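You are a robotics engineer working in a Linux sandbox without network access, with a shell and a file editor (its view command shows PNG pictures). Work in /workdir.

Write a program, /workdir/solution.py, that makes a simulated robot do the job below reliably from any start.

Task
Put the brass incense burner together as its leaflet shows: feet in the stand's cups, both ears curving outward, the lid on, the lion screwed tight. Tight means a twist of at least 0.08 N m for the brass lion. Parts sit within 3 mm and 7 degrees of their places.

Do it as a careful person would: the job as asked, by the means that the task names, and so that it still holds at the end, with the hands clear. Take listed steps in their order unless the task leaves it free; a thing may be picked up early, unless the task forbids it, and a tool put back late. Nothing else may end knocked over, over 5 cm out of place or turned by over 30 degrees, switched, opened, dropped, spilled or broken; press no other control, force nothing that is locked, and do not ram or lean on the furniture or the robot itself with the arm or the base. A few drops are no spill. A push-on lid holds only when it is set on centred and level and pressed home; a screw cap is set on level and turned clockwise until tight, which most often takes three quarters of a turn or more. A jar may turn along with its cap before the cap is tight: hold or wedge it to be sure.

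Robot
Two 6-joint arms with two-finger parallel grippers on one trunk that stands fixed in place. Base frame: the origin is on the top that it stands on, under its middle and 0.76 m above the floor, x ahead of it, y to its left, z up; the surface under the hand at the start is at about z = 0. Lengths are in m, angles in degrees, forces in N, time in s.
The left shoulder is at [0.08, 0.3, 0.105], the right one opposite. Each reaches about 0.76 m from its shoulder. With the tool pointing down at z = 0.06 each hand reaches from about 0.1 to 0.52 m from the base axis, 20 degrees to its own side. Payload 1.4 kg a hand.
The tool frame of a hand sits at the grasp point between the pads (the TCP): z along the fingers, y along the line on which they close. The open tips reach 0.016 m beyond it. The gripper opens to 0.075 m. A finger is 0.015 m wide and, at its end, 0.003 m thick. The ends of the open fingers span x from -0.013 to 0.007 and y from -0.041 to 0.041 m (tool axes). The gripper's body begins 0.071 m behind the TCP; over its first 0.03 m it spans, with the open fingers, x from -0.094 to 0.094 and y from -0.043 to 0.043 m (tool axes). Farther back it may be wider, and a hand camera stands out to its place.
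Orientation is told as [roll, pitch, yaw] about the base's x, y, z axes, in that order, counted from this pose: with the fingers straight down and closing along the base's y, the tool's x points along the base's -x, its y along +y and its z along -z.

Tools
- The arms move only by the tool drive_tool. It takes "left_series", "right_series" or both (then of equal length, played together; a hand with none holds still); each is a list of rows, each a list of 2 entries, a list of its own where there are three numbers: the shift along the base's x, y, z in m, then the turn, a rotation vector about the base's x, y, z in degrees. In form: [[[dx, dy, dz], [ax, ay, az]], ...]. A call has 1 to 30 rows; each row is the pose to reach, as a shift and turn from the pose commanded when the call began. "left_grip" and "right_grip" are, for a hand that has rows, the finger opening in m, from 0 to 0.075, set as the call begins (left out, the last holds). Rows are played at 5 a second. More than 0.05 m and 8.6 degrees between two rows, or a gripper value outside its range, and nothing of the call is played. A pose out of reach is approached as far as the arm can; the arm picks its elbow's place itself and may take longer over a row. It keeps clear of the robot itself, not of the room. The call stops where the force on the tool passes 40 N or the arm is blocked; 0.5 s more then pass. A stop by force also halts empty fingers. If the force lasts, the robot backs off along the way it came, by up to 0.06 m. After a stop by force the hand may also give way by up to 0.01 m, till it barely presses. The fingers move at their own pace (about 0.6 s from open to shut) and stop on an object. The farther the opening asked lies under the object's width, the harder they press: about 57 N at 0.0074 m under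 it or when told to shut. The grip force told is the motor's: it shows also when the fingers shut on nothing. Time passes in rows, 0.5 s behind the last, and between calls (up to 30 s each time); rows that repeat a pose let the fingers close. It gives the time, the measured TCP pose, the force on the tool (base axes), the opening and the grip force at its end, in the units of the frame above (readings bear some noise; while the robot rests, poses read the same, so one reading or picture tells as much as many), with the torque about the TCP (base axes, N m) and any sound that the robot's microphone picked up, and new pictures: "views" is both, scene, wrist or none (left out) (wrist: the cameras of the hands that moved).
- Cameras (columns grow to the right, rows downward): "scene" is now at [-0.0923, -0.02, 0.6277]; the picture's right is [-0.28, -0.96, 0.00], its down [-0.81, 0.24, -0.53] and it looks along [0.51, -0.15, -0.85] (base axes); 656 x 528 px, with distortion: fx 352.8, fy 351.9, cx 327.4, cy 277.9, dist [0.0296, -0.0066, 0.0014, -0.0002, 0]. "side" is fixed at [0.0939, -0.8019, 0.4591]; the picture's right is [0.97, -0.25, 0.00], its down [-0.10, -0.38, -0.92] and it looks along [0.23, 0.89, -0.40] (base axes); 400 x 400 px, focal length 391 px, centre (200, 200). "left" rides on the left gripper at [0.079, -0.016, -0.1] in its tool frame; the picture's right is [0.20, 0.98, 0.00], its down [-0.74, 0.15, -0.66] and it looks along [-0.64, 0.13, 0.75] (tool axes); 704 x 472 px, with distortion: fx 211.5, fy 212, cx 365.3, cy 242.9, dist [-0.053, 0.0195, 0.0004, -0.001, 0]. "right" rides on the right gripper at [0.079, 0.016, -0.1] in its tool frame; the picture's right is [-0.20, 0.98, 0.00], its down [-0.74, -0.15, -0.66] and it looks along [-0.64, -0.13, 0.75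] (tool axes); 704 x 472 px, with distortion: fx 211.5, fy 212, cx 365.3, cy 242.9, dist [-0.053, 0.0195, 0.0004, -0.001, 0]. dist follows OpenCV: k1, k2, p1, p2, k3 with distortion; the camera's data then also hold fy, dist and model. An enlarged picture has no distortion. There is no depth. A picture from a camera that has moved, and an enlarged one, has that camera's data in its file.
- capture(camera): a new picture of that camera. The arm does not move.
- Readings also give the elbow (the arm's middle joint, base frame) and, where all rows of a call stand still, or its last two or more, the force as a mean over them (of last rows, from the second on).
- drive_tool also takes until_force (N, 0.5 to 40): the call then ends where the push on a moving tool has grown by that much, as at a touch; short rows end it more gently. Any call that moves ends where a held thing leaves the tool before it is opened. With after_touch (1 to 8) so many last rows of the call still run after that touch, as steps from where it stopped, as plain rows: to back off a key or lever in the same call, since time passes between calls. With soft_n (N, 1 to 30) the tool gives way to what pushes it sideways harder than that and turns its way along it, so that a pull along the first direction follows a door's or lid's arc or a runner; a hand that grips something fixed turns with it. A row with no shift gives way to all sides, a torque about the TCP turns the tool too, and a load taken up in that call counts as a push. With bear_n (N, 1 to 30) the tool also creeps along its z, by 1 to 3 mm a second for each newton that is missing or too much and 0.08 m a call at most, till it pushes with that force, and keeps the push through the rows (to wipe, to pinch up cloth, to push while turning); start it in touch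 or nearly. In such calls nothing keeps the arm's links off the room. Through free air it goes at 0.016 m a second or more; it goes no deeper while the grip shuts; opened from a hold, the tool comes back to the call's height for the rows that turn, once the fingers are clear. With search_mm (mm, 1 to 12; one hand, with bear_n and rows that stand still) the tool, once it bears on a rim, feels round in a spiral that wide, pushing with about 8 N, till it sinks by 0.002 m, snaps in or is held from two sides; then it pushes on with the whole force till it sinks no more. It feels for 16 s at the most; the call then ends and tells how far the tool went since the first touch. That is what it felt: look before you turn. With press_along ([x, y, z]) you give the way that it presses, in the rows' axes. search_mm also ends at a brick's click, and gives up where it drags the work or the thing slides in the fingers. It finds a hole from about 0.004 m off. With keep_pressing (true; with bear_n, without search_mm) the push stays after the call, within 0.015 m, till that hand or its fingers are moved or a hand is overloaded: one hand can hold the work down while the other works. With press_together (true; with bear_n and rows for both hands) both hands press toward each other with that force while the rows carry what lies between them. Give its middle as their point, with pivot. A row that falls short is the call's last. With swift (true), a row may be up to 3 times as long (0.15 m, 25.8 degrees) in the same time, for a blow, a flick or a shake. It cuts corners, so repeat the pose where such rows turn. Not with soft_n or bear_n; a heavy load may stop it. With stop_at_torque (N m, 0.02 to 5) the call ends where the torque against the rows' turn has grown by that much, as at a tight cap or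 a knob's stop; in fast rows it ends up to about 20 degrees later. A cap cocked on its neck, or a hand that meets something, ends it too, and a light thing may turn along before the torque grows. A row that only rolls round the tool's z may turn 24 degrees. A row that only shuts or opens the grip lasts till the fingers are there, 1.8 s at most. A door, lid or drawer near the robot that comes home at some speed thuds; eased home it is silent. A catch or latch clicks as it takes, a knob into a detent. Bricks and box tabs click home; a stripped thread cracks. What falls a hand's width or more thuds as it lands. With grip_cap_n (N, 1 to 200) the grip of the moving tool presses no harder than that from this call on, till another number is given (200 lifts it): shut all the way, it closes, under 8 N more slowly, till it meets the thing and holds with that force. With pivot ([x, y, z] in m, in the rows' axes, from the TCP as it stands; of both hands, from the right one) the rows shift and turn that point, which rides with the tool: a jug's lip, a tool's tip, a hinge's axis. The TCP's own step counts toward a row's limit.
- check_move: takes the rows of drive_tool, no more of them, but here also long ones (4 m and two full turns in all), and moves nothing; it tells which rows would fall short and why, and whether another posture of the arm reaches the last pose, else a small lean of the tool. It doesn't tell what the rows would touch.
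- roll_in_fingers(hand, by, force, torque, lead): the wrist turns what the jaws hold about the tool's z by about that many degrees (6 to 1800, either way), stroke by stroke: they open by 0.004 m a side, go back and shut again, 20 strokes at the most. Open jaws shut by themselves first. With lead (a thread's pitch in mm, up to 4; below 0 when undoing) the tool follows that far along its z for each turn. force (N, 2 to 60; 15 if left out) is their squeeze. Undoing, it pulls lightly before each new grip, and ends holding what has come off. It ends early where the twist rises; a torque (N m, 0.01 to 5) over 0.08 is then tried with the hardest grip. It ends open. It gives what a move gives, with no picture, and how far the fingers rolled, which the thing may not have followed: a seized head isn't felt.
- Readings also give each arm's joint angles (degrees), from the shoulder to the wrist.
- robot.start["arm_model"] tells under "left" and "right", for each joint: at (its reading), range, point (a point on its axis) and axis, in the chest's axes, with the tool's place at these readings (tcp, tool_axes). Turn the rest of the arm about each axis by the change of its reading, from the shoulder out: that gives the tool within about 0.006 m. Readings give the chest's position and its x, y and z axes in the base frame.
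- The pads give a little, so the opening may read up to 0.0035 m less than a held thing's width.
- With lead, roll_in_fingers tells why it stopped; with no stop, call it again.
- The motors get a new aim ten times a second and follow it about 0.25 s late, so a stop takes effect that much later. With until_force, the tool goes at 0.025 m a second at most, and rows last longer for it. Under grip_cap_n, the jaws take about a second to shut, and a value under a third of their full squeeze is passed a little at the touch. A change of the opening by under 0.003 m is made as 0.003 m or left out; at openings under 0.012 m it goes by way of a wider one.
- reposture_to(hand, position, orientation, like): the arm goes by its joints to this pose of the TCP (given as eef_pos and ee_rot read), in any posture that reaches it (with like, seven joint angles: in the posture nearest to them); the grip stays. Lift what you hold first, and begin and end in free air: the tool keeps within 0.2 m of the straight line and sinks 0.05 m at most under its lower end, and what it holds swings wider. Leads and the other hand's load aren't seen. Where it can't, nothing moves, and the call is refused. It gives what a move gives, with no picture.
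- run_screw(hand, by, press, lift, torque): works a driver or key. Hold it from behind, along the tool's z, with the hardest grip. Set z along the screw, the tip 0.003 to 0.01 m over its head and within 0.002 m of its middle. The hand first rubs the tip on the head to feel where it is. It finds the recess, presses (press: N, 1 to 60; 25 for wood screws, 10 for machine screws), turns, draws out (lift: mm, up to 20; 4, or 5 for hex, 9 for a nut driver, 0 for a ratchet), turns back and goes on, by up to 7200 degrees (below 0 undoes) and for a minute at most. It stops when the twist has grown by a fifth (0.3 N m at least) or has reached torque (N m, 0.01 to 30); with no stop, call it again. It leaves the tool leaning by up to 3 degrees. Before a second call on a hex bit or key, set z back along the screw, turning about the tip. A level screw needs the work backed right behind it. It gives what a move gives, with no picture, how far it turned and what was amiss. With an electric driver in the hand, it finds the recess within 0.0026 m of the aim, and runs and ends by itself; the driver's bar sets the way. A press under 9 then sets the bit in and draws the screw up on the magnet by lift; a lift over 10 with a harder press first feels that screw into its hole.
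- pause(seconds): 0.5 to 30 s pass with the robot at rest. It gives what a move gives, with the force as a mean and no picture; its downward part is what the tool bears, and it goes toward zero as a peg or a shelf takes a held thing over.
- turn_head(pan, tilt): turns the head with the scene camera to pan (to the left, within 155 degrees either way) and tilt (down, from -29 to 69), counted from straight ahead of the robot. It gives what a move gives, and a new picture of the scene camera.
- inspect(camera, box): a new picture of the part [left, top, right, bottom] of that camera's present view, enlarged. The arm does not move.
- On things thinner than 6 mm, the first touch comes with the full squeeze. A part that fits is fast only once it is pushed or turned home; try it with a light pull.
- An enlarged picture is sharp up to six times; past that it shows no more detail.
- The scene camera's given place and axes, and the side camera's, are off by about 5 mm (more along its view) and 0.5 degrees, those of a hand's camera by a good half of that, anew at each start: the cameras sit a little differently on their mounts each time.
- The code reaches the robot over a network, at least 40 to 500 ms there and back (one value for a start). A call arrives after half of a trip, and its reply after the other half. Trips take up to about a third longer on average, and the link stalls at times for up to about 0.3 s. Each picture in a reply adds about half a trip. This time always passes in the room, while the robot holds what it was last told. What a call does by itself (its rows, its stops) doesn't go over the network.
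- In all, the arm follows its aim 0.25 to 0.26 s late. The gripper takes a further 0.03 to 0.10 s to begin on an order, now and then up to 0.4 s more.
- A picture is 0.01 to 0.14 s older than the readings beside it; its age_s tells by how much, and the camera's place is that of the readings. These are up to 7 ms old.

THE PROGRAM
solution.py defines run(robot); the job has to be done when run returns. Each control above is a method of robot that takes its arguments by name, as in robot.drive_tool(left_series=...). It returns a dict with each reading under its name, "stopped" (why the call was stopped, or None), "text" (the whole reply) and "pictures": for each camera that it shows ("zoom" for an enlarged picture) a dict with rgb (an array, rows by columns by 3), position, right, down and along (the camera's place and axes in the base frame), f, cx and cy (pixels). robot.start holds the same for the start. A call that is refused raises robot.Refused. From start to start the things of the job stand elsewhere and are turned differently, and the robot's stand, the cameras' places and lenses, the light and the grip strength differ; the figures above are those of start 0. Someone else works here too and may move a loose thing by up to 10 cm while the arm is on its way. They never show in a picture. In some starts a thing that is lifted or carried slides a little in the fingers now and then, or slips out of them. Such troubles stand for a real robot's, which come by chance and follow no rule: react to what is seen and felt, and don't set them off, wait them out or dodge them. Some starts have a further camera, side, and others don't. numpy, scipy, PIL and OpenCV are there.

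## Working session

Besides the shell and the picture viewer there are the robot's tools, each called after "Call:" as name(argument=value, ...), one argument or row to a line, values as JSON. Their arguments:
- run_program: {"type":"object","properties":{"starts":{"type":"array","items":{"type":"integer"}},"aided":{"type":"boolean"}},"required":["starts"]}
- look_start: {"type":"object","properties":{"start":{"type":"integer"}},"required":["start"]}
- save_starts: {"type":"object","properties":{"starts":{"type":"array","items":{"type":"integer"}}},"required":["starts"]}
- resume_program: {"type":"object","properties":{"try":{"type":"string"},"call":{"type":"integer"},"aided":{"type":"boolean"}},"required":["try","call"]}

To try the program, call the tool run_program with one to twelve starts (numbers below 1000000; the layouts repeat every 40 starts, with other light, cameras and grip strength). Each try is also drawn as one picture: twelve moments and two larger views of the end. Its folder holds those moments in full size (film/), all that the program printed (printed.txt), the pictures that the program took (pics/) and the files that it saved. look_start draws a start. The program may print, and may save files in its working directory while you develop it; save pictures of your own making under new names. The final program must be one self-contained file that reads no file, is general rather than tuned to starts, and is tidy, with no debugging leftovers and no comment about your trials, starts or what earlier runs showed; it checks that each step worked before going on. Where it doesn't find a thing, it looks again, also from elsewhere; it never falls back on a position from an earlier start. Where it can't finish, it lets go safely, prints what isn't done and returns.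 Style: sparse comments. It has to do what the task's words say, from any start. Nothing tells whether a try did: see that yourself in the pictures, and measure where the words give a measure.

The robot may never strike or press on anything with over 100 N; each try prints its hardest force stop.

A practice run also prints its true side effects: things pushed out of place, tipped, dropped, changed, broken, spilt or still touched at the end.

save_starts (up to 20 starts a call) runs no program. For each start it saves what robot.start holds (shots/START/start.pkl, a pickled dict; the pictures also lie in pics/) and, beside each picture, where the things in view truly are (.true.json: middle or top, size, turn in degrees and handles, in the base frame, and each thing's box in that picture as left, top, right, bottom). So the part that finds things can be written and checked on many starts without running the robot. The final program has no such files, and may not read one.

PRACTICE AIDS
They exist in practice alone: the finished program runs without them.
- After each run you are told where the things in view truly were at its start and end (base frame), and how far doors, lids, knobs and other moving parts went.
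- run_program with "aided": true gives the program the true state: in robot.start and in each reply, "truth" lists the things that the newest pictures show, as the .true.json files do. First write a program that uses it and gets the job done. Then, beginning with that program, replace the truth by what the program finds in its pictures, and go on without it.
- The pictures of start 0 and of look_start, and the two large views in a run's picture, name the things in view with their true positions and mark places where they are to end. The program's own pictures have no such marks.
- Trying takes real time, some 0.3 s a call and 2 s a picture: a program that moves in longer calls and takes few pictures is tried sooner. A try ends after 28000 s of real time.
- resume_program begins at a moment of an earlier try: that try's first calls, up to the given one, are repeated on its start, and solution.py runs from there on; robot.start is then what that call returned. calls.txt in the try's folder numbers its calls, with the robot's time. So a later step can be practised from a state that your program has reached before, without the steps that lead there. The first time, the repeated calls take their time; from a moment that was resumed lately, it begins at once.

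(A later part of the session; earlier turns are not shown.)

```bash
cd /workdir/dev; cat src/50_table.py src/55_paths.py
```

```text
# ---------------------------------------------------------------- what is where

TURN_STEP = {"bowl": 15, "block": 12, "ear": 12, "lion": 20, "stand": 360, "lid": 360}
WORK_AREA = np.array(list(itertools.product(np.linspace(0.05, 0.62, 8), np.linspace(-0.38, 0.32, 8), (0, 0.1))))
WELL_SEEN = 0.42


def turned(degrees):
    return pose(axes=rot(EZ * degrees * DEG))


SEATS = {"bowl": [pose([0, 0, 26.5 * MM]) @ turned(yaw) for yaw in (0, 120, 240)],
         "ear": [turned(yaw) @ pose([SOCKET_OUT * MM, 0, SOCKET_TOP * MM]) for yaw in (0, 180)],
         "lid": [pose([0, 0, (NECK_TOP - 6.8) * MM]) @ turned(yaw) for yaw in range(0, 360, 30)],
         "lion": [pose([0, 0, (KNOB_TOP + 3) * MM]) @ turned(yaw) for yaw in range(0, 360, 10)]}


class Part(Body):
    """A thing of the job. It rests on the table, is held, or is seated on a carrier."""

    def __init__(self, kind):
        super().__init__(None, SHAPES[kind])
        self.kind, self.carrier, self.seat = kind, None, None
        self.sure, self.home, self.support, self.detours = False, False, 0, 0

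    @property
    def middle(self):
        return apply(self.T, self.shape.middle)

    def play(self):
        """How far it may lie off its seat."""
        return doubt(0.5, 1, 2, 3) if self.kind == "ear" else doubt(0.7, 1, 0.7, 0.1 if self.kind == "lid" else 2)

    def sit(self):
        """Judges from the last fit whether it sits in its place on its carrier."""
        relative = inv(self.carrier.T) @ self.T
        seats = SEATS[self.kind]
        if self.kind in ("lid", "lion"):
            height = relative[2, 3] if self.kind == "lion" else seats[0][2, 3]
            seats = [pose([0, 0, min(height, seats[0][2, 3] + 0.5 * MM)], rot(EZ * yaw_of(relative)))]
        seat = min(seats, key=lambda s: np.abs(s - relative).sum())
        miss = offset(relative, seat)
        self.home = np.hypot(*miss[:2]) < 2.5 * MM and abs(miss[2]) < 2 * MM and np.linalg.norm(miss[3:]) < 6 * DEG
        self.seat = seat if self.home else relative
        return self.home

    def unseat(self):
        self.carrier, self.seat, self.home = None, None, False

    def suppose(self, T, xy=2, yaw=2):
        """Expects it to rest about there."""
        level = self.kind != "ear" and T[2, 2] > (0.99 if self.kind == "lion" else 0.999)
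        yaw = 0.1 if level and self.kind == "lid" else yaw
        if level and self.carrier is None:
            T = pose([*T[:2, 3], 0], rot(EZ * yaw_of(T)))
        if self.carrier:
            self.expect(T, doubt(xy + 3, 3, 3, yaw + 3))
        else:
            self.expect(T, doubt(xy, 0.3, 0.15, yaw) if level else doubt(xy, 1.2, 3, yaw))


class Table:
    """The parts, as the cameras find them."""

    def __init__(self, robot):
        self.robot = robot
        self.arms = [Arm(robot, side) for side in ("left", "right")]
        picture = robot.start["pictures"]["scene"]
        self.head = Body(camera_pose(picture), None, doubt(0.1, 8, 0.6, 0.01))
        self.camera = View(picture, self.head)
        self.parts = [Part(kind) for kind in ("stand", "bowl", "lid", "block", "ear", "ear", "lion")]
        self.stand, self.bowl, self.lid, self.block, *self.ears, self.lion = self.parts
        self.pieces = [self.bowl, *self.ears, self.lid, self.lion]
        self.leaflet, self.chart = None, None

    def carrier_of(self, part):
        return {"bowl": self.stand, "lion": self.lid}.get(part.kind, self.bowl)

    def holder(self, part):
        return next((arm for arm in self.arms if arm.held is part), None)

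    def loose(self, part):
        return part.carrier is None and not self.holder(part)

    def placed(self):
        return [part for part in self.parts if part.T is not None]

    def burner(self):
        return [self.stand, *(part for part in self.pieces if part.carrier)]

    def in_sight(self, view, part):
        blockers = [*self.placed(), *self.screens()]
        return len(view.contour(part, blockers)[0]) > max(0.5 * len(view.contour(part, [part])[0]), 40)

    def screens(self):
        return [screen for arm in self.arms for screen in arm.screens()]

    def links(self, parts):
        return [(part, part.carrier, part.seat, part.play()) for part in parts if part.carrier in parts]

    def fit_burner(self, view, T, blockers):
        """Fits the stand with all that sits on it, starting from a pose of the stand."""
        parts = self.burner()
        for part in parts:
            part.suppose(part.carrier.T @ part.seat if part.carrier else T, 5, 6)
        support = fit([view], parts, parts, blockers, (5, 2.5, 1.2), self.links(parts))
        for part in parts:
            part.support = support.get((view, part), 0)
        return np.mean([part.support for part in parts[:2] if part is self.stand or part.home])

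    def candidates(self, chart, part):
        if part is self.stand and self.bowl.carrier:
            cloud = np.vstack([apply(inv(part.T) @ member.T, member.shape.cloud) for member in self.burner()])
            whole = types.SimpleNamespace(cloud=cloud, middle=cloud.mean(0), tone="brass")
            return [T for _, T in chart.search(whole, [turned(yaw) for yaw in range(0, 360, 15)], 6)]
        poses = [resting(part.kind, down, yaw=yaw * DEG) for down in RESTS[part.kind]
                 for yaw in range(0, 360, TURN_STEP[part.kind] if down == UPRIGHT else min(TURN_STEP[part.kind], 20))]
        found = [T for _, T in chart.search(part.shape, poses, 8 if len(RESTS[part.kind]) > 2 else 3)]
        if part is self.stand:
            return [T @ turned(yaw) for T in found[:2] for yaw in range(0, 120, 12)]
        if part.kind == "ear" and self.block.T is not None:
            found += [self.block.T @ pose([x, 0, 0.028]) @ turned(yaw) for x in (-0.035, 0.035) for yaw in (90, -90)]
        return found

    def judge(self, view, chart, part, T, blockers):
        """Fits a part from this pose on. Returns how well edges and colours bear it out."""
        if part is self.stand:
            support = self.fit_burner(view, T, blockers)
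            return support, 1 if self.bowl.carrier else chart.match(part.shape, part.T, 0)[0]
        part.suppose(T, 5, 8)
        support = fit([view], [part], [part], blockers, (5, 2.5, 1.2)).get((view, part), 0)
        return support, chart.match(part.shape, part.T, 0)[0]

    def find(self, view, wanted):
        """Confirms or searches the wanted parts in one view. Those that it finds become sure."""
        chart, screens = Chart(view), self.screens()
        chart.cover_leaflet(self.leaflet)

        def blockers():
            return screens + [p for p in self.placed() if p.sure]

        def accept(part):
            for member in self.burner() if part is self.stand else [part]:
                member.sure = True
                if member is not self.block:
                    chart.cover(member)

        def good(support, colour):
            return support > WELL_SEEN and colour > 0.35 and support + colour > 1.05

        for part in self.placed():
            if part not in wanted and part.carrier is None:
                accept(part)
        for part in wanted:
            before = [(p, p.T) for p in self.placed()]
            if part.T is not None and good(*self.judge(view, chart, part, part.T, blockers())):
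                accept(part)
            else:
                for p, T in before:
                    p.T = T
        for part in (part for part in wanted if not part.sure):
            before, results = [(p, p.T) for p in self.parts], []
            for T in self.candidates(chart, part):
                if all(np.linalg.norm(apply(T, part.shape.middle) - p.middle) > 0.02 for p in self.placed() if p.sure):
                    results.append((self.judge(view, chart, part, T, blockers()), part.T))
            best = max(results, key=lambda r: sum(r[0]), default=None)
            if best and good(*best[0]):
                self.judge(view, chart, part, best[1], blockers())
                accept(part)
            else:
                for p, T in before:
                    p.T = T
        return chart

    def wide_view(self, name, camera):
        box = box_round(camera, WORK_AREA)
        return box and View(mosaic(self.robot, name, box, camera.size), camera.body, camera.mount)

    def find_leaflet(self, view):
        """Finds the large parts, corrects the scene camera's pose by them, and finds the leaflet."""
        whole = View(self.robot.capture(camera="scene")["pictures"]["scene"], self.head)
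        self.leaflet = Body(leaflet_in(whole), SHAPES["leaflet"])
        self.find(view, self.parts[:3])
        upright = [part for part in self.parts[:3] if part.sure]
        for part in upright:
            part.suppose(part.T, 10, 3)
        fit([view], upright, [*upright, self.head], spans=(3, 1.5, 1.2))
        self.leaflet.T = leaflet_in(whole)

    def overview(self):
        """Goes over the whole table with the scene camera. What is hidden from it keeps its place."""
        for arm in self.arms:
            arm.expect()
        view = self.wide_view("scene", self.camera)
        if self.leaflet is None:
            self.find_leaflet(view)
        wanted = [part for part in self.parts if self.loose(part) and (not part.sure or self.in_sight(view, part))]
        for part in wanted:
            part.sure = False
        self.chart = self.find(view, wanted)
        if self.stand in wanted and self.stand.sure:
            gone = [part for part in self.burner()[1:] if part.support < 0.25 and self.in_sight(view, part)]
            gone += [part for part in self.burner()[1:] if part.carrier in gone and part not in gone]
            for part in gone:
                part.unseat()
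                part.T, part.sure = None, False
            if gone:
                self.find(view, gone)

    def zoom(self, name, camera, points):
        box = box_round(camera, points, camera.size / 6)
        if box:
            return View(self.robot.inspect(camera=name, box=box)["pictures"]["zoom"], camera.body, camera.mount)

    def look(self, arm, subjects, focus=None, grip=None):
        """Measures hand, load and subjects against each other, with the hand's camera and the scene camera.

        focus names the parts to zoom in on; grip is the doubt about the load's place in the hand."""
        for each in self.arms:
            each.expect()
        bodies = [*subjects, arm.held] if arm.held else [*subjects]
        points = np.vstack([apply(p.T, p.shape.hull) for p in focus or bodies])
        points = np.vstack([points + margin for margin in 0.008 * np.vstack([np.eye(3), -np.eye(3)])])
        wrist, scene = self.zoom(arm.side, arm.camera, points), self.zoom("scene", self.camera, points)
        views = [view for view in (wrist, scene) if view]
        blockers, before = [*self.placed(), *self.screens()], [(p, p.T) for p in bodies]
        for attempt in range(2):
            arm.hand.T, links = arm.hand.expected, self.links(subjects)
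            for part, T in before:
                part.suppose(T, 2 + 3 * attempt, 2 + 4 * attempt)
                if not self.loose(part) and not part.carrier:
                    part.expect(T, doubt(100, 100, 50, 50) if part is arm.held else doubt(4, 4, 2, 2))
            if arm.held:
                slack = doubt(0.7, 0.7, 1, 1) if grip is None else grip
                links.append((arm.held, arm.hand, arm.hold, slack + attempt * doubt(3, 3, 8, 8)))
            if wrist and not arm.held and (attempt or not arm.calibrated):
                aim(wrist, subjects, blockers, 3 if arm.calibrated else 8)
            spans = (10, 6, 3, 1.5, 1) if attempt or not arm.calibrated else (5, 2.5, 1.2, 0.8)
            support = fit(views, bodies, [arm.hand, *bodies], blockers, spans, links)
            seen = [max((support.get((view, part), 0) for view in views), default=0)
                    for part in (bodies[0], arm.held or bodies[0])]
            tied = [support.get((wrist, part), 0) for part in subjects] + [support.get((scene, arm.held), 0)]
            if min(seen) > WELL_SEEN and (not subjects or max(tied) > WELL_SEEN):
                arm.learn()
                if arm.held:
                    arm.hold = inv(arm.hand.T) @ arm.held.T
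                for part in bodies:
                    part.support = max(support.get((view, part), 0) for view in views)
                return views
        for part, T in before:
            part.T = T
        bodies[0].sure = not self.loose(bodies[0])
        raise Trouble(f"the {bodies[0].kind} is not where it was expected")


# ---------------------------------------------------------------- moving among things

POST = Shape([rod([0, 0, 0], [0, 0, 600], 48), rod([0, 0, 0], [0, 0, 30], 66)], spacing=8)
ARM_FOOT = Shape([rod([0, 0, 0], [0, 0, 130], 55), box(0, 0, 0, 10, 38, 102)], spacing=8)
APPROACH, HOVER = 0.06, 0.04


def backed(hand, way, lift=0.5):
    """The hand drawn back, and somewhat up, from a grip."""
    return shifted(hand, way * unit(lift * EZ - hand[..., :3, 2]))


def distance(bodies, centres, radii, far):
    """The least distance of sets of balls from some bodies, up to far."""
    points, sizes = centres.reshape(-1, 3), np.broadcast_to(radii, centres.shape[:-1]).ravel()
    least = np.full(len(points), far)
    for body in bodies:
        local, shape = apply(inv(body.T), points), body.shape
        near = (np.abs(local - shape.middle) - shape.half).max(1) < sizes + far
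        for tree, group in zip(shape.trees, (near & (sizes < 0.005), near & (sizes >= 0.005))):
            if group.any():
                found = tree.query(local[group], distance_upper_bound=sizes[group].max() + far)[0]
                least[group] = np.minimum(least[group], found - sizes[group])
    return least.reshape(centres.shape[:-1]).min(-1)


def apart(centres, radii, others, other_radii):
    """The least distance of sets of balls from one other set."""
    gaps = (cdist(centres.reshape(-1, 3), others.reshape(-1, 3)) - other_radii).min(1)
    return (gaps.reshape(centres.shape[:-1]) - radii).min(-1)


class Cell(Table):
    """The table with the two arms that move over it."""

    def __init__(self, robot):
        super().__init__(robot)
        self.fixtures = [Body(np.eye(4), POST), *(Body(pose([*arm.chain.base[:2], 0]), ARM_FOOT) for arm in self.arms)]

    def obstacles(self, *but):
        held = [arm.held for arm in self.arms]
        things = [*self.placed(), self.leaflet] if self.leaflet else []
        return [body for body in things if body not in but and body not in held] + self.fixtures

    def other(self, arm):
        return self.arms[arm is self.arms[0]]

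    def clearance(self, arm, path, gap, bodies):
        """How near the arm and its load come to the table, the bodies or the other arm, at each posture of a path."""
        other, (centres, radii) = self.other(arm), arm.volume(path, gap)
        return np.min([distance(bodies, centres, radii, 0.03), (centres[..., 2] - radii).min(1),
                       apart(centres, radii, *other.volume([other.q], other.gap))], 0)

    def routes(self, arm, goal):
        yield []
        ends = [arm.true(q) for q in (arm.q, goal)]
        for reach in (1, 0.36, 0.27):
            for height in (0.08, 0.12, 0.16, 0.2, 0.24, 0.28):
                stops = []
                for T in ends:
                    out = T[:3, 3] - [*arm.chain.base[:2], T[2, 3]]
                    inward = out * min(reach / np.linalg.norm(out) - 1, 0)
                    stops.append(arm.eased(shifted(T, inward + EZ * max(height - T[2, 3], 0))))
                if not np.isnan(stops).any() and height > min(T[2, 3] for T in ends):
                    yield stops
        high = [arm.tucked(arm.bearing(apply(T, arm.chain.wrist))) for T in ends]
        lifted = [arm.eased(shifted(T, 0.07 * EZ)) for T in ends]
        yield high
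        if not np.isnan(lifted).any():
            yield [lifted[0], *high, lifted[1]]

    def travel(self, arm, goal, gap=None):
        """Takes the first route to these joint angles that keeps clear of everything."""
        if np.isnan(goal).any():
            raise Trouble("a pose is out of reach")
        arm.expect()
        bodies, width, pace = self.obstacles(), max(arm.gap, gap or 0), 0.6 if arm.held else 1
        ends = np.array([arm.chain.fk(q)[:3, 3] for q in (arm.q, goal)])
        at_ends, best = self.clearance(arm, [arm.q, goal], width, bodies), (-0.012, None)
        for stops in self.routes(arm, goal):
            path = []
            for a, b in zip([arm.q, *stops], [*stops, goal]):
                length = np.linalg.norm(arm.chain.fk(a)[:3, 3] - arm.chain.fk(b)[:3, 3])
                path += between(a, b, int(max(length / 0.025, np.abs(a - b).max() / (5 * DEG)) / pace) + 1)
            away = np.linalg.norm(np.array([arm.chain.fk(q)[:3, 3] for q in path])[:, None] - ends, axis=2)
            needed = np.minimum((at_ends + 0.1 * away - MM).min(1), 0.02)
            worst = (self.clearance(arm, path, width, bodies) - needed).min()
            best = max(best, (worst, path), key=lambda b: b[0])
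            if worst >= 0:
                break
        if best[1] is None:
            raise Trouble("no clear way for the arm")
        arm.follow(best[1], grip=gap)
        if np.abs(arm.q - goal).max() > 5 * DEG:
            arm.resync()
            raise Trouble(f"the {arm.side} arm did not get there")

    def line(self, arm, T, step):
        """The postures that move the hand straight to a pose, or None if the joints do not allow it."""
        start = arm.true(arm.q)
        way = offset(T, start)
        n = int(max(np.linalg.norm(way[:3]) / step, np.linalg.norm(way[3:]) / (4 * DEG))) + 1
        path = [arm.joints_for(nudge(start, way * k / n)) for k in range(1, n + 1)]
        return path if (arm.chain.room(np.array(path)) >= min(arm.chain.room(arm.q), 0)).all() else None

    def slide(self, arm, T, step=0.006, **options):
        path = self.line(arm, T, step)
        if not path:
            raise Trouble("a pose is out of reach")
        arm.follow(path, **options)
        return path[-1]

    def back_off(self, arm):
        """Draws the hand out of where it is, by the way that leaves the most room."""
        arm.expect()
        hand, bodies = arm.true(arm.q), self.obstacles()
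        for way in (HOVER, HOVER / 2) if arm.held else (APPROACH, APPROACH / 2):
            ends = [shifted(hand, way * EZ)] if arm.held else [backed(hand, way, lift) for lift in (0.5, 0, 2)]
            paths = list(filter(None, (self.line(arm, T, 0.006) for T in ends)))
            if paths:
                return arm.follow(max(paths, key=lambda path: np.minimum(
                    self.clearance(arm, path, arm.gap, bodies), 0.008).mean()), learn=False)

    def park(self, *arms):
        for arm in arms:
            if np.abs(arm.q - arm.parking).max() > 5 * DEG:
                self.travel(arm, arm.parking)

    def search(self, wanted):
        """Looks for parts with the hands' cameras, from several places, till they are found."""
        known = [part.middle for part in wanted if part.T is not None]
        place = known[0] if known else np.array([0.33, 0, 0])
        arms = sorted(self.arms, key=lambda arm: (bool(arm.held), -arm.outward * place[1]))
        for (swing, radius), arm in itertools.product(((0, 0.2), (-0.6, 0.3), (0.6, 0.3)), arms):
            if all(part.sure for part in wanted):
                break
            bearing = np.clip(arm.bearing(place), -65 * DEG, 65 * DEG) + swing * arm.outward
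            spot = [*arm.chain.base[:2] + radius * np.array([np.cos(bearing), np.sin(bearing)]), 0.22]
            with contextlib.suppress(Trouble):
                self.travel(arm, arm.eased(heading_pose(spot, np.arctan2(*(place - spot)[1::-1]), 10 * DEG)))
                arm.expect()
                view = self.wide_view(arm.side, arm.camera)
                if view:
                    self.find(view, [part for part in wanted if not part.sure])
            self.park(arm)

    def calibrate(self, arm):
        """Finds the hand's camera against the fingers, then the hand against the table."""
        bearing = np.clip(arm.bearing(self.stand.T[:3, 3]), -70 * DEG, 70 * DEG)
        for swing, radius, height, tilt in ((0, 0.2, 0.22, 20), (-0.45, 0.24, 0.2, 25)):
            self.travel(arm, arm.tucked(bearing - swing * arm.outward, radius, height, tilt), OPEN)
            arm.expect()
            if not swing:
                fingers = Body(np.eye(4), fingers_shape(arm.gap / MM))
                camera = Body(arm.camera.mount, None, doubt(3.5, 3.5, 0.05, 0.05))
                view = self.zoom(arm.side, arm.camera, apply(arm.hand.T, fingers.shape.cloud[
                    fingers.shape.cloud[:, 2] > -0.03] * 1.2))
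                view.body, view.mount = camera, np.eye(4)
                if max(fit([view], [fingers], [camera], [Body(np.eye(4), PALM)], (7, 4, 2, 1)).values()) > 0.3:
                    arm.camera.mount = camera.T
            self.look(arm, [*self.burner(), *(p for p in (self.bowl, self.lid) if self.loose(p) and p.sure)])
            arm.calibrated = True
```

```bash
cd /workdir/dev; cat src/60_plan.py src/65_steps.py
```

```text
# ---------------------------------------------------------------- choosing grips

# A grip's fields hold one grip or a whole stack of them.
Grip = collections.namedtuple("Grip", "hand width opening cost")
# A move ends on a seat, or in the other hand with the grip taken, or else on the table.
Move = collections.namedtuple("Move", "cost arm grip target seat taken", defaults=(None, None))
PAD = np.array([1, 0, 8]) * MM
NO_WAY = np.inf, 0, 0, 0


def pinches(kind):
    """Where a part can be pinched: spot, closing axis, width, opening, how far up the pads it goes, cost."""
    if kind == "ear":
        flats = ((0, 9, 0), (1.1, 25, 7.4), (5.1, 40, 23.5), (13.2, 52.5, 42))
        return ([((18, 0, 58), EY, 30, 50, 7, 0), ((20.5, 0, 56.8), EY, 30, 50, 10.5, 0.6), ((0, 0, 9), EY, 18, 40, 9, 1)]
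                + [((x, 0, z), rot(EY * lean * DEG) @ EX, 11, 36, 10, 1) for x, z, lean in flats])
    rings = {"bowl": [(98.5, 58, 75, 7, 0)], "lid": [(38, 21.6, 44, 8.5, 0)],
             "lion": [(9.5, 23, 56, 10, 0.8), (4, 23, 56, 7.5, 0), (4, 23, 56, 10, 1.5)]}
    return [((0, 0, height), rot(EZ * turn * DEG) @ EX, *rest)
            for height, *rest in rings[kind] for turn in range(0, 180, 12)]


@functools.cache
def grips_of(kind):
    """The poses, in a part's frame, at which the fingers shut on it at a pinch and nowhere else."""
    cloud, found = thinned(SHAPES[kind].cloud, SHAPES[kind].radius / 18), []
    for spot, axis, width, opening, depth, cost in pinches(kind):
        for y, tilt in itertools.product((unit(axis), -unit(axis)), range(-180, 180, 8)):
            z = rot(y * tilt * DEG) @ unit(y * y[2] - EZ)
            if z[2] > {"bowl": -0.6, "lid": -0.4, "lion": 0.2}.get(kind, 0.8):
                continue
            axes = np.c_[np.cross(y, z), y, z]
            hand = pose((spot - axes @ [1, 0, depth]) * MM, axes)
            x, side, deep = apply(inv(hand), cloud).T / MM
            far, inner, _ = finger_section(deep)
            jut = np.where((deep < 16) & (x < 6.3) & (x > far), np.abs(side) - inner - width / 2, 0).max()
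            if jut < {"ear": 3 if width == 11 else 1.3, "lion": 1.9}.get(kind, 1.3) and deep.min() > -50:
                found.append((hand, width * MM, opening * MM, cost + max(jut - 1.3, 0)))
    return Grip(*map(np.array, zip(*found)))


def some(grips, index):
    return Grip(*(field[index] for field in grips))


def nearest_grip(kind, hand):
    hands = grips_of(kind).hand
    return int(np.argmin(np.linalg.norm(apply(hands, PAD + 0.02 * np.eye(3)) - apply(hand, PAD + 0.02 * np.eye(3)),
                                        axis=2).sum(1)))


class Stage:
    """Poses of a part, and what it costs each arm to take it up or set it down there with each grip."""

    def __init__(self, arms, part, grips, poses, bodies, costs=0, lift=0.5):
        self.arms, self.part, self.grips, self.bodies, self.lift = arms, part, grips, bodies, lift
        self.poses, self.checked = np.array(poses), set()
        self.costs = np.full((len(arms), len(poses), len(grips.hand)), np.inf)
        k, n = np.nonzero(self.poses[:, 2, :3] @ grips.hand[:, :3, 2].T < 0.2)
        hands = self.poses[k] @ grips.hand[n]
        for a, arm in enumerate(arms):
            usual = arm.eased(heading_pose([*self.poses[0, :2, 3], 0.1], arm.bearing(self.poses[0, :3, 3]), 20 * DEG))
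            to_readings = np.eye(4) if np.isnan(usual).any() else arm.chain.fk(usual) @ inv(arm.true(usual))
            ways = [hands, backed(hands, APPROACH, lift), shifted(hands, HOVER * EZ)][:3 if lift else 2]
            self.costs[a, k, n] = np.max([arm.strain(arm.chain.ik(to_readings @ T)) for T in ways], 0)
        self.costs += np.reshape(costs, (-1, 1))

    def check(self, k):
        """Adds the cost of coming near things at one of the poses."""
        self.checked.add(k)
        itself = [Body(self.poses[k], self.part.shape)]
        for a, arm in enumerate(self.arms):
            n = np.flatnonzero(np.isfinite(self.costs[a, k]))
            hands, openings = self.poses[k] @ self.grips.hand[n], self.grips.opening[n]
            spare = np.full(len(n), 0.015)
            for back, up in ((0, 0), (0.015, 0), (0.035, 0), (APPROACH, 0), (0, HOVER if self.lift else 0)):
                live = spare > 0.002
                T = shifted(backed(hands[live], back, self.lift), up * EZ)
                centres = arm.bulk(np.nan_to_num(arm.chain.ik(T)), T, openings[live])
                gaps = [spare[live], distance(self.bodies, centres, arm.radii, 0.02) - 0.1 * (back + up),
                        (centres[..., 2] - arm.radii + 0.01 * (arm.radii < 0.003) * (centres[..., 2] > 0.003)).min(1)]
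                if not up:
                    gaps.append(4 * distance(itself, centres, arm.radii, 0.004))
                spare[live] = np.min(gaps, 0)
            self.costs[a, k, n] += np.where(spare > 0.002, (np.maximum(0.012 - spare, 0) / 0.005) ** 2, np.inf)


def cheapest(stages):
    """The cheapest way through these stages: its cost, and its first leg's arm, grip and end pose by number."""
    grips = stages[0].grips
    for _ in range(120):
        ahead, choices = np.zeros(len(stages[-1].poses)), []
        for here, there in reversed(list(zip(stages, stages[1:]))):
            arrive = there.costs + ahead[:, None]
            total = np.moveaxis(here.costs + arrive.min(1)[:, None] + grips.cost, 1, 0).reshape(len(here.poses), -1)
            ahead = total.min(1)
            choices.insert(0, (total.argmin(1), arrive.argmin(1)))
        visits, holds = [int(ahead.argmin())], []
        if np.isinf(ahead[visits[0]]):
            break
        for hold, onward in choices:
            holds.append(divmod(hold[visits[-1]], len(grips.hand)))
            visits.append(int(onward[holds[-1]]))
        unchecked = [(stage, k) for stage, k in zip(stages, visits) if k not in stage.checked]
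        if not unchecked:
            return ahead[visits[0]], *holds[0], visits[1]
        Stage.check(*min(unchecked, key=lambda visit: len(visit[0].poses)))
    return NO_WAY


# ---------------------------------------------------------------- planning the assembly

AIR = np.array([pose(place, axes) for place in itertools.product((0.3, 0.21, 0.39), (0, -0.12, 0.12), (0.19, 0.28))
                for axes in Rotation.random(400, int(1000 * sum(place))).as_matrix()])
HANDOVER, SET_DOWN, AWKWARD = 3, 5, 11
# One part's turn: the seats that it may take, where they lie, and the things that are in the way by then.
Step = collections.namedtuple("Step", "part seats goals bodies")


class Planner(Cell):
    """Works out how each part gets to its seat: in one grip, by way of the other hand, or by way of the table."""

    def __init__(self, robot):
        super().__init__(robot)
        self.shunned = {part: np.zeros((2, len(grips_of(part.kind).hand))) for part in self.pieces}

    def spots(self, part, count=10):
        """Bare places on the table with room round them, well spread."""
        places = self.chart.places[::5, ::5].reshape(-1, 2)
        own = np.linalg.norm(self.chart.places - part.middle[:2], axis=2) < part.shape.radius + 0.01
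        bare = cv2.blur((self.chart.bare | own).astype(np.float32), (41, 41))[::5, ::5].ravel() > 0.85
        others = np.vstack([apply(body.T, body.shape.sparse)[:, :2] for body in self.obstacles(part)])
        on_table = [apply(body.T, body.shape.hull) for body in self.obstacles(self.leaflet)]
        walls = ConvexHull(np.vstack([*on_table, apply(self.leaflet.T, [0.21 * EX, -0.21 * EX])])[:, :2]).equations
        space = np.minimum(cKDTree(others).query(places)[0] - part.shape.radius,
                           np.linalg.norm(places - self.stand.T[:2, 3], axis=1) - 0.13)
        space[~bare | ((places @ walls[:, :2].T + walls[:, 2]).max(1) > -0.03) | (places[:, 0] < 0.13)] = 0
        chosen = []
        while len(chosen) < count and space.max() > 0.015:
            chosen.append((places[space.argmax()], space.max()))
            space[np.linalg.norm(places - chosen[-1][0], axis=1) < 0.06] = 0
        return chosen

    def stage(self, part, poses, bodies, costs=0):
        stage = Stage(self.arms, part, grips_of(part.kind), poses, bodies, costs)
        stage.costs += self.shunned[part][:, None]
        return stage

    def shun(self, part, move):
        """Makes grips like one that has failed dearer."""
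        alike = np.einsum("nij,ij->n", grips_of(part.kind).hand[:, :3, :3], move.grip.hand[:3, :3]) > 2.8
        costs = self.shunned[part][self.arms.index(move.arm)]
        costs[alike] = 2 * costs[alike] + 0.5

    def on_table(self, part, bodies):
        """The stage of being set down on a free spot, or None."""
        rests = RESTS[part.kind][:{"ear": 4, "lion": 3}.get(part.kind, 1)]
        stops = [(resting(part.kind, down, xy, yaw * DEG), SET_DOWN + max(0.05 - space, 0) / 0.02)
                 for xy, space in self.spots(part) for down in rests for yaw in range(0, 360, 24)]
        if stops:
            return self.stage(part, [T for T, _ in stops], bodies, [cost / 2 for _, cost in stops])

    def at_start(self, part, bodies):
        """The stage of being taken up, or of being in a hand already."""
        stage, arm = self.stage(part, [part.T], bodies), self.holder(part)
        if arm:
            stage.checked.add(0)
            stage.costs[:] = np.inf
            stage.costs[self.arms.index(arm), 0, nearest_grip(part.kind, inv(arm.hold))] = 0
        return stage

    def passing(self):
        """What it costs to pass an ear between the hands, for each grip of the left and each grip of the right."""
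        grips, (left, right) = grips_of("ear"), self.arms
        low = apply(grips.hand, PAD[None])[:, 0, 2] < 0.032
        hands = np.stack([backed(grips.hand, way, 0) for way in (0, 0.04)], 1)
        ours, theirs = (arm.gripper(hands, grips.opening[:, None])[:, :, ::2] for arm in self.arms)
        radii = left.balls[::2, 3]
        crowding, reach = np.full((2, len(low), len(low)), np.inf)
        for n in range(len(low)):
            m = np.flatnonzero(grips.width > 0.025 if low[n] else low & (grips.width[n] > 0.025))
            gap = apart(theirs[m], radii, ours[n], np.tile(radii, 2)).min(1)
            crowding[n, m] = np.where(gap > 0.01, np.maximum(0.022 - gap, 0) / 0.006, np.inf)
        for poses in np.split(AIR, 18):
            costs = Stage(self.arms, self.ears[0], grips, poses, [], poses[:, 2, 3], 0).costs
            for n, column in enumerate(costs[0].T):
                k = np.isfinite(column)
                reach[n] = np.minimum(reach[n], (column[k, None] + costs[1, k]).min(0, initial=np.inf))
        return HANDOVER + np.array([reach + crowding, (reach + crowding).T])

    def at_goal(self, step):
        """The stage of being seated, at once (direct) or, for an ear, after passing from hand to hand."""
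        stage = self.stage(step.part, step.goals, step.bodies)
        stage.direct = stage.costs
        if step.part.kind == "ear":
            stage.check(0)
            for _ in range(2):
                stage.passed = self.passing + (stage.costs[::-1] + stage.grips.cost)
                stage.costs = np.minimum(stage.direct, stage.passed.min(2)[:, None])
        return stage

    def meeting(self, part, a, n, m):
        """A pose in the air at which arm a can pass a part from grip n to the other arm's grip m, or None."""
        grips = some(grips_of(part.kind), [m, n] if a else [n, m])
        air = Stage(self.arms, part, grips, AIR, self.obstacles(part), AIR[:, 2, 3], 0)
        for _ in range(150):
            total = air.costs[0, :, 0] + air.costs[1, :, 1]
            k = total.argmin()
            if np.isinf(total[k]):
                break
            if k not in air.checked:
                air.check(k)
                continue
            postures = [arm.joints_for(AIR[k] @ hand) for arm, hand in zip(self.arms, grips.hand)]
            if all(arm.chain.room(q) > 2 * DEG for arm, q in zip(self.arms, postures)):
                bulks = [arm.bulk(q, AIR[k] @ hand, OPEN) for arm, q, hand in zip(self.arms, postures, grips.hand)]
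                radii, links = self.arms[0].radii, slice(-len(LINK_BALLS), None)
                if min(apart(one[links], radii[links], two, radii) for one, two in (bulks, bulks[::-1])) > 0.02:
                    return AIR[k]
            air.costs[0, k] = np.inf

    def estimate(self, step, detour=np.inf):
        """The cost of a step, given a flat price for going by way of the table."""
        end = self.at_goal(step)
        cost = np.inf if step.part.T is None else cheapest([self.at_start(step.part, step.bodies), end])[0]
        return min(cost, detour + min(end.direct.min(), detour))

    def straight(self, step):
        """The best move toward a part's seat that does not set it down, or None."""
        start, end = self.at_start(step.part, step.bodies), self.at_goal(step)
        for _ in range(20):
            cost, a, n, k = cheapest([start, end])
            move = Move(cost, self.arms[a], some(start.grips, n), step.goals[k], step.seats[k])
            if np.isinf(cost) or end.costs[a, k, n] == end.direct[a, k, n]:
                return move if np.isfinite(cost) else None
            m = end.passed[a, n].argmin()
            place = self.meeting(step.part, a, n, m)
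            if place is not None:
                return move._replace(target=place, seat=None, taken=some(start.grips, m))
            end.passed[a, n, m] = np.inf
            end.costs[a, k, n] = min(end.direct[a, k, n], end.passed[a, n].min())

    def detour(self, step):
        """The best move that sets a part down where it is easier to seat from when its turn comes, or None."""
        start = self.at_start(step.part, self.obstacles(step.part))
        table, end = self.on_table(step.part, [*start.bodies, *step.bodies]), self.at_goal(step)
        for stages in ([start, table, end], [start, table, table, end]) if table else ():
            cost, a, n, k = cheapest(stages)
            if np.isfinite(cost):
                return Move(cost, self.arms[a], some(start.grips, n), table.poses[k])

    def rehearse(self, order):
        """The steps of seating parts in this order, given as pairs of a part and its seats."""
        then, steps = {}, []
        for part, seats in order:
            carrier = then.get(self.carrier_of(part), self.carrier_of(part))
            bodies = [*self.obstacles(part, *then), *then.values()]
            steps.append(Step(part, seats, [carrier.T @ seat for seat in seats], bodies))
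            then[part] = Body(steps[-1].goals[0], part.shape)
        return steps

    def schedule(self):
        """The steps that are left, with the bowl turned and the ears shared out in the easiest way."""
        def urgency(ear):
            return self.loose(ear), ear.T is None

        ears = sorted((ear for ear in self.ears if not ear.home), key=urgency)
        turns = list(itertools.permutations(ears)) if len(set(map(urgency, ears))) == 1 else [ears]
        sockets = [seat for seat in SEATS["ear"] if not any(ear.home and ear.seat is seat for ear in self.ears)]
        bowls = [[]] if self.bowl.home else [[(self.bowl, [seat])] for seat in SEATS["bowl"]]
        options = [bowl + [(ear, [seat]) for ear, seat in zip(turn, seats)]
                   for bowl in bowls for turn in turns for seats in itertools.permutations(sockets)]
        best = min(options, key=lambda order: len(options) > 1 and sum(
            self.estimate(step, 14) for step in self.rehearse(order)))
        return self.rehearse(best + [(part, SEATS[part.kind]) for part in (self.lid, self.lion) if not part.home])

    def choose(self, steps):
        """The next part to move and how. One that the growing burner would shut in is moved aside first."""
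        first, *later = steps
        for step in later:
            if self.holder(step.part):
                return step.part, self.detour(step) or self.put_away(step.part)
        for step in later if self.loose(first.part) else []:
            part = step.part
            if part.sure and part.detours < 2 and np.linalg.norm(part.middle[:2] - self.stand.T[:2, 3]) < 0.2:
                cost = self.estimate(step)
                move = self.detour(step) if cost > AWKWARD else None
                if move and move.cost < cost:
                    return part, move
        moves = [self.straight(first)]
        if first.part.detours < 4 and (not moves[0] or moves[0].cost > AWKWARD):
            moves.append(self.detour(first))
        if not any(moves):
            return self.make_room(first.part)
        return first.part, min(filter(None, moves), key=lambda move: move.cost)

    def put_away(self, part):
        """The best move that sets a part down on any free spot."""
        start = self.at_start(part, self.obstacles(part))
        table = self.on_table(part, start.bodies)
        cost, a, n, k = cheapest([start, table]) if table else NO_WAY
        if np.isinf(cost):
            raise Trouble(f"there is no way to move the {part.kind}")
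        return Move(cost, self.arms[a], some(start.grips, n), table.poses[k])

    def make_room(self, part):
        """For a part that cannot get to its seat: moves its nearest loose neighbour away, or else the part itself."""
        others = [p for p in self.pieces if p is not part and p.sure and self.loose(p) and not p.detours
                  and np.linalg.norm(p.middle - part.middle) < 0.14 and not self.holder(part)]
        mover = min(others, key=lambda p: np.linalg.norm(p.middle - part.middle), default=part)
        if mover.detours > 5:
            raise Trouble(f"there is no way to seat the {part.kind}")
        return mover, self.put_away(mover)
```

```bash
cd /workdir/dev; cat src/70_handle.py src/80_screw.py src/89_job.py
```

```text
# ---------------------------------------------------------------- taking and setting down

# How deep each part goes into its seat, its weight, and the height of the end that goes in first.
DEPTH = {"bowl": 0.008, "ear": 0.017, "lid": 0.007, "lion": 0.0045}
WEIGHT = {"bowl": 4.0, "ear": 0.7, "lid": 0.8, "lion": 0.7}
TIP = {"bowl": 0, "ear": -0.017, "lid": 0, "lion": 0}


def rocked(T, angle):
    """Poses that rock a part about its own x and y."""
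    turns = np.arange(9) * np.pi / 4 if angle else [0]
    return [T @ pose(axes=rot(angle * np.array([np.sin(t), np.sin(2 * t), 0]))) for t in turns]


class Hands(Planner):
    """Takes parts up, passes them on and sets them down."""

    def beside(self, part):
        """A part, and what is near enough to be measured with it."""
        if part.carrier or part is self.stand:
            return [part, *(p for p in self.burner() if p is not part)]
        in_block = self.loose(part) and self.block.sure and np.linalg.norm(self.block.middle - part.middle) < 0.07
        return [part, self.block] if in_block else [part]

    def approach(self, arm, part, grip, lift=0.5):
        """Brings the open fingers to just short of a grip, by sight."""
        self.travel(arm, arm.joints_for(backed(part.T @ grip.hand, APPROACH, lift)), grip.opening)
        self.look(arm, self.beside(part), [part] if part.carrier else None)
        self.slide(arm, backed(part.T @ grip.hand, 0.025, lift))
        self.look(arm, self.beside(part), [part] if part.carrier else None)

    def grasp(self, arm, part, grip):
        arm.settle(self.slide(arm, part.T @ grip.hand, 0.004), PAD, 1.2 * MM, 4)
        arm.set_grip(0, grip_cap_n=200)
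        if not -0.005 < arm.gap - grip.width < 0.004:
            raise Trouble(f"the fingers missed the {part.kind}")
        part.unseat()
        arm.held, arm.hold, arm.grip = part, inv(grip.hand), grip
        arm.weight, arm.weight_at = WEIGHT[part.kind], apply(arm.hold, part.shape.middle)

    def release(self, arm):
        arm.expect()
        arm.held, arm.weight = None, 0
        arm.play([arm.q + arm.lead(arm.q)] * 2)
        arm.set_grip(arm.opening)
        self.back_off(arm)

    def carry(self, arm, poses):
        """Leads the load through some poses."""
        path = [arm.joints_for(T @ inv(arm.hold)) for T in poses]
        if (arm.chain.room(np.array(path)) < -DEG).any():
            raise Trouble("a pose is out of reach")
        arm.follow(path, learn=False)

    def draw_out(self, arm, ear, in_block):
        """Works an ear up out of its socket in small steps, and rocks it if the block comes along."""
        upright = pose(ear.T[:3, 3], rot(EZ * yaw_of(ear.T)))
        for rock in (0, 2.5 * DEG, 5 * DEG):
            for height in np.arange(0, 0.022, 0.003):
                tenon = shifted(upright, (height - 0.01) * EZ)
                self.carry(arm, [T @ pose(0.01 * EZ) for T in rocked(tenon, rock)])
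            if not in_block:
                return
            with contextlib.suppress(Trouble):
                return self.look(arm, [self.block], grip=doubt(1.5, 1.5, 3, 3))
            self.slide(arm, upright @ inv(arm.hold), 0.003, learn=False)
        self.release(arm)
        raise Trouble("the ear sticks in the block")

    def pick(self, arm, part, grip):
        self.approach(arm, part, grip)
        if part.carrier and part.sit():
            return self.back_off(arm)
        in_block = self.block in self.beside(part)
        self.grasp(arm, part, grip)
        if part.kind == "ear" and part.T[2, 2] > 0.9:
            self.draw_out(arm, part, in_block)
        self.slide(arm, shifted(part.T @ grip.hand, (0.02 if part.T[2, 2] > 0.9 and part.kind == "ear" else HOVER) * EZ),
                   0.004, learn=False)
        self.look(arm, [], grip=doubt(1.5, 1.5, 3, 3))

    def hand_over(self, giver, place, grip):
        part, taker = giver.held, self.other(giver)
        self.travel(giver, giver.joints_for(place @ inv(giver.hold)))
        self.look(giver, [])
        self.approach(taker, part, grip, 0)
        self.grasp(taker, part, grip)
        self.release(giver)
        self.park(giver)
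        self.look(taker, [], grip=doubt(1.5, 1.5, 3, 3))

    def put_down(self, arm, place):
        part = arm.held
        self.travel(arm, arm.joints_for(shifted(place, HOVER * EZ) @ inv(arm.hold)))
        for height in (0.012, 0.004):
            self.look(arm, [])
            self.slide(arm, shifted(place, height * EZ) @ inv(arm.hold), 0.004)
        self.slide(arm, shifted(place, -0.003 * EZ) @ inv(arm.hold), 0.002, learn=False)
        self.release(arm)
        part.T, part.sure = place, False
        part.detours += 1

    def watch(self, arm, carrier):
        """Measures the load against its carrier."""
        self.look(arm, self.beside(carrier), [arm.held, carrier])

    def align(self, arm, carrier, seat, height):
        """Holds the load this high over its seat, by sight."""
        part, tip = arm.held, TIP[arm.held.kind] * EZ
        for _ in range(5):
            self.watch(arm, carrier)
            goal = shifted(carrier.T @ seat, height * EZ)
            miss, turn = apply(goal, tip) - apply(part.T, tip), np.linalg.norm(offset(goal, part.T)[3:])
            if np.hypot(*miss[:2]) < 0.8 * MM and abs(miss[2]) < 2 * MM and turn < 1.5 * DEG:
                return
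            if np.linalg.norm(miss) > 3 * MM:
                self.slide(arm, goal @ inv(arm.hold))
            arm.settle(arm.joints_for(goal @ inv(arm.hold)), apply(arm.hold, tip), 0.6 * MM, 4)

    def lower(self, arm, carrier, seat):
        """Lowers the load into its seat, and rocks it where it sticks on the way. Tells whether it went in."""
        part, depth = arm.held, DEPTH[arm.held.kind]
        for height in (*np.arange(depth, 0, -0.004), 0, -0.002, -0.004):
            self.slide(arm, shifted(carrier.T @ seat, height * EZ) @ inv(arm.hold), 0.002, learn=False)
        for rock in (2 * DEG, 4 * DEG, 0):
            self.watch(arm, carrier)
            left = offset(part.T, carrier.T @ seat)[2]
            if left < 1.5 * MM or left > depth - 2.5 * MM or not rock:
                return left < 1.5 * MM
            self.carry(arm, rocked(shifted(carrier.T @ seat, -0.004 * EZ), rock))

    def seat(self, arm, seat):
        part, carrier = arm.held, self.carrier_of(arm.held)
        self.travel(arm, arm.joints_for(shifted(carrier.T @ seat, HOVER * EZ) @ inv(arm.hold)))
        for _ in range(3):
            self.align(arm, carrier, seat, DEPTH[part.kind] + 0.005)
            if self.lower(arm, carrier, seat):
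                break
        else:
            raise Trouble(f"the {part.kind} does not go into its place")
        part.carrier, part.seat = carrier, seat
        self.release(arm)
        self.look(arm, self.beside(part), [part, carrier])
        if not part.sit():
            raise Trouble(f"the {part.kind} did not stay in its place")


# ---------------------------------------------------------------- screwing the lion on

Sweep = collections.namedtuple("Sweep", "arm tilt low high entry")
WINDOW, SWING_GAP = 24 * DEG, 0.06
VENT_ANGLE = 30 * DEG
# Squeeze and downward push. Under the firm push the lid turns along only at about twice the twist asked for.
LIGHT, FIRM = (20, 4), (35, 13)


def vent_phase(views, lid, blockers):
    """How the lid is turned, told by its ring of dark vents and so only within their spacing."""
    turn, total = np.arange(0, 360, 2) * DEG, 0
    ring = np.c_[np.cos(turn), np.sin(turn), np.ones_like(turn)]
    points, normals = apply(lid.T, ring * [0.0232, 0.0232, 0.0233]), ring * [0.66, 0.66, 0.75] @ lid.T[:3, :3].T
    for view in views:
        seen = ((unit(view.T[:3, 3] - points) * normals).sum(1) > 0.25) & ~view.hidden(points + 1.5 * MM * normals, blockers)
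        bright = np.log(cv2.remap(view.smooth(2).max(2), view.project(points)[None].astype(np.float32), None,
                                  cv2.INTER_LINEAR)[0] + 8)
        dark = np.clip(np.minimum(np.roll(bright, 4), np.roll(bright, -4)) - bright, 0, 0.5)
        total += (dark * seen * np.exp(2j * np.pi * (turn + yaw_of(lid.T)) / VENT_ANGLE)).sum()
    return np.angle(total) / (2 * np.pi) * VENT_ANGLE


class Screwing(Hands):
    """The wrists cannot point straight down at the lion, so a leaning hand swings round it stroke by stroke."""

    def __init__(self, robot):
        super().__init__(robot)
        self.tight, self.heading, self.visited = False, 0, []

    def round_lion(self, heading, tilt):
        """The hand's pose with the lion's base between the fingertips."""
        height = self.lion.seat[2, 3] + 0.007
        return heading_pose(apply(self.lid.T, height * EZ), heading, tilt) @ pose(-np.array([1, 0, 10]) * MM)

    def sweeps(self):
        """The ranges of heading through which a hand can swing round the lion."""
        bodies, found = self.obstacles(self.lion, self.lid), []
        for arm, tilt in itertools.product(self.arms, np.radians([30, 37, 44, 51, 58])):
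            headings = arm.bearing(self.lion.middle) + np.radians(np.arange(-96, 97, 3))
            free = []
            for back in (0, APPROACH):
                path = np.array([arm.joints_for(backed(self.round_lion(h, tilt), back)) for h in headings])
                fine = np.isfinite(arm.strain(path))
                if fine.any():
                    fine[fine] = self.clearance(arm, path[fine], SWING_GAP, bodies) > 0.004
                free.append(fine)
            for run in np.split(np.arange(len(headings)), np.flatnonzero(np.diff(free[0])) + 1):
                entries = headings[run[free[0][run] & free[1][run]]]
                if len(entries):
                    found.append(Sweep(arm, tilt, headings[run[0]], headings[run[-1]], entries[len(entries) // 2]))
        return found

    def stroke_room(self, sweep):
        """How long a stroke can be that begins where the fingers pass the lion's snout and tail."""
        off = wrap(sweep.high + np.pi / 2 - yaw_of(self.lion.T), np.pi)
        return sweep.high - sweep.low - (0 if abs(off) <= WINDOW else (off - WINDOW) % np.pi)

    def watch_lion(self, arm):
        """Measures the lion on the lid. Returns how it is turned against the vents."""
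        lion = self.lion
        views = self.look(arm, [self.lid, lion, self.bowl, *self.ears], [self.lid, lion])
        self.visited.append(self.heading)
        blockers, results = [*self.placed(), *self.screens()], []
        for turns in ((0, 15, -15), range(30, 345, 15)):
            for turn in turns:
                lion.expect(self.lid.T @ lion.seat @ turned(turn), doubt(0.4, 0.7, 0.5, 30))
                support = fit(views, [lion], [lion], blockers, (3, 2, 1.2, 0.8))
                results.append((support.get((views[0], lion), 0), lion.T))
            lion.support, lion.T = max(results, key=lambda result: result[0])
            if lion.support > 0.5:
                break
        if lion.support < 0.3 or not lion.sit():
            raise Trouble("the lion has left its thread")
        return yaw_of(lion.T) - vent_phase(views, self.lid, blockers)

    def swing(self, sweep, end, **options):
        headings = between(self.heading, end, int(abs(end - self.heading) / (4 * DEG)) + 1)
        path = [sweep.arm.joints_for(self.round_lion(heading, sweep.tilt)) for heading in headings]
        if (sweep.arm.chain.room(np.array(path)) < -DEG).any():
            raise Trouble("a pose is out of reach")
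        sweep.arm.follow(path, **options)
        self.heading = end

    def swing_open(self, sweep, end):
        """Swings the open fingers to a heading, and stops to look where they have not been before."""
        for heading in between(self.heading, end, int(abs(end - self.heading) / (40 * DEG)) + 1)[:-1]:
            if min(abs(heading - other) for other in self.visited) > 25 * DEG:
                self.swing(sweep, heading)
                self.watch_lion(sweep.arm)
        self.swing(sweep, end)
        return self.watch_lion(sweep.arm)

    def enter(self, sweep):
        arm, self.heading, self.visited = sweep.arm, sweep.entry, []
        self.travel(arm, arm.joints_for(backed(self.round_lion(sweep.entry, sweep.tilt), APPROACH)), SWING_GAP)
        for way in (0.025, 0):
            self.watch_lion(arm)
            self.slide(arm, backed(self.round_lion(sweep.entry, sweep.tilt), way))
        self.swing_open(sweep, sweep.low)

    def leave(self, sweep):
        self.swing(sweep, sweep.entry)
        self.back_off(sweep.arm)
        self.park(sweep.arm)

    def stroke(self, sweep, angle, squeeze, push):
        """Grips the lion, turns it clockwise while pushing down, and lets go."""
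        arm, start = sweep.arm, self.heading
        arm.settle(arm.joints_for(self.round_lion(start, sweep.tilt)), PAD, 0.8 * MM, 4)
        arm.set_grip(0, grip_cap_n=squeeze)
        if not 0.018 < arm.gap < 0.029:
            raise Trouble("the fingers missed the lion")
        arm.play([arm.q + arm.lead(arm.q, force) for force in between(0, push, 3)])
        self.swing(sweep, start - angle, push=push)
        arm.set_grip(SWING_GAP)
        self.lion.T = nudge(self.lion.T, np.r_[0, 0, 0, -angle * EZ])
        self.lion.seat = self.lion.seat @ turned(-angle / DEG)

    def screw(self):
        """Turns the lion down till, pressed firmly, it twice takes the lid along instead of turning on it."""
        sweeps, sweep, firm, held_fast = self.sweeps(), None, False, 0
        for _ in range(70):
            if not sweep or self.stroke_room(sweep) < 14 * DEG:
                best = max(sweeps, key=lambda s: min(self.stroke_room(s), 40 * DEG) + 0.3 * (s.high - s.low), default=None)
                if not best or self.stroke_room(best) < 4 * DEG:
                    raise Trouble("no hand can turn the lion")
                if best is not sweep:
                    if sweep:
                        self.leave(sweep)
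                    self.enter(best)
                sweep = best
            room = max(self.stroke_room(sweep), 0)
            before = self.swing_open(sweep, sweep.low + room)
            gap = self.lion.seat[2, 3] - KNOB_TOP * MM
            firm = firm or gap < 0.8 * MM
            angle = min(room, 47 * DEG) if firm else room
            self.stroke(sweep, angle, *(FIRM if firm else LIGHT))
            dragged = abs(wrap(self.watch_lion(sweep.arm) - before, VENT_ANGLE)) < 4.5 * DEG
            if abs(wrap(angle - 2 * DEG, VENT_ANGLE)) > 9 * DEG and angle > 10 * DEG:
                held_fast = held_fast + 1 if dragged and firm else 0
                firm = firm or dragged
            if held_fast == 2:
                self.tight = gap < 1.5 * MM
                break
        self.leave(sweep)
        if not self.tight:
            raise Trouble("the lion does not run down its thread")


# ---------------------------------------------------------------- the job

ATTEMPTS = 20


class Job(Screwing):
    """Takes one step at a time from what the cameras show, and starts afresh after any trouble."""

    def undone(self):
        left = [f"the {part.kind} is not in its place" for part in self.pieces if not part.home]
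        return left if self.tight else [*left, "the lion is not screwed tight"]

    def survey(self):
        self.park(*self.arms)
        self.overview()
        if not self.stand.sure:
            self.search([self.stand])
        if not self.stand.sure:
            raise Trouble("the stand is not to be found")
        if not all(arm.calibrated for arm in self.arms):
            for arm in self.arms:
                if not arm.calibrated:
                    self.calibrate(arm)
                    self.park(arm)
            self.search([part for part in self.parts if not part.sure])

    def deliver(self, move):
        if move.seat is not None:
            self.seat(move.arm, move.seat)
        elif move.taken:
            self.hand_over(move.arm, move.target, move.taken)
        else:
            self.put_down(move.arm, move.target)

    def advance(self):
        """Makes the next move of the assembly."""
        steps = self.schedule()
        if not steps[0].part.sure:
            self.search([steps[0].part])
            if not steps[0].part.sure:
                raise Trouble(f"the {steps[0].part.kind} is not to be found")
        part, move = self.choose(steps)
        try:
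            if not move.arm.held:
                self.pick(move.arm, part, move.grip)
                if not move.arm.held or np.linalg.norm(offset(inv(move.arm.hold), move.grip.hand)[3:]) > 7 * DEG:
                    return
            self.deliver(move)
        except Trouble:
            self.shun(part, move)
            raise

    def lose(self, arm):
        """Takes a load that has left the fingers to have fallen, into its seat if it was just over it."""
        part, carrier = arm.held, self.carrier_of(arm.held)
        arm.expect()
        arm.held, arm.weight, part.sure = None, 0, False
        if carrier is self.stand or carrier.home:
            seat = min(SEATS[part.kind], key=lambda s: np.abs(carrier.T @ s - part.T).sum())
            if np.linalg.norm(offset(part.T, carrier.T @ seat)[:3]) < 0.03:
                part.carrier, part.seat, part.T = carrier, seat, carrier.T @ seat
                return
        part.T = None

    def withdraw(self):
        """Frees the hands from whatever they were at. A load that is still held stays in the hand."""
        for arm in sorted(self.arms, key=lambda arm: bool(arm.held)):
            arm.play([arm.q + arm.lead(arm.q)] * 4)
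            if arm.held and arm.gap < 0.5 * arm.grip.width:
                self.lose(arm)
            if not arm.held:
                arm.set_grip(arm.opening)
            if np.abs(arm.q - arm.parking).max() > 5 * DEG:
                self.back_off(arm)
                self.park(arm)

    def work(self):
        self.survey()
        for _ in range(30):
            if not self.undone():
                return
            if all(part.home for part in self.pieces):
                self.screw()
            else:
                self.tight = False
                self.advance()
            if not any(arm.held for arm in self.arms):
                self.survey()

    def let_go(self):
        self.withdraw()
        for arm in self.arms:
            if arm.held:
                self.put_down(arm, self.put_away(arm.held).target)
                self.park(arm)


def run(robot):
    job, mishaps = Job(robot), (Trouble, robot.Refused, ValueError)
    for arm in job.arms:
        with contextlib.suppress(*mishaps):
            arm.follow([arm.tucked(0), arm.parking])
    for attempt in range(ATTEMPTS):
        try:
            if attempt:
                job.withdraw()
            job.work()
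            break
        except mishaps as trouble:
            print("Trying again:", trouble)
    for _ in range(3 if job.undone() else 0):
        with contextlib.suppress(*mishaps):
            job.let_go()
            break
    print("Not done: " + "; ".join(job.undone()) if job.undone() else "The burner is assembled.")
```

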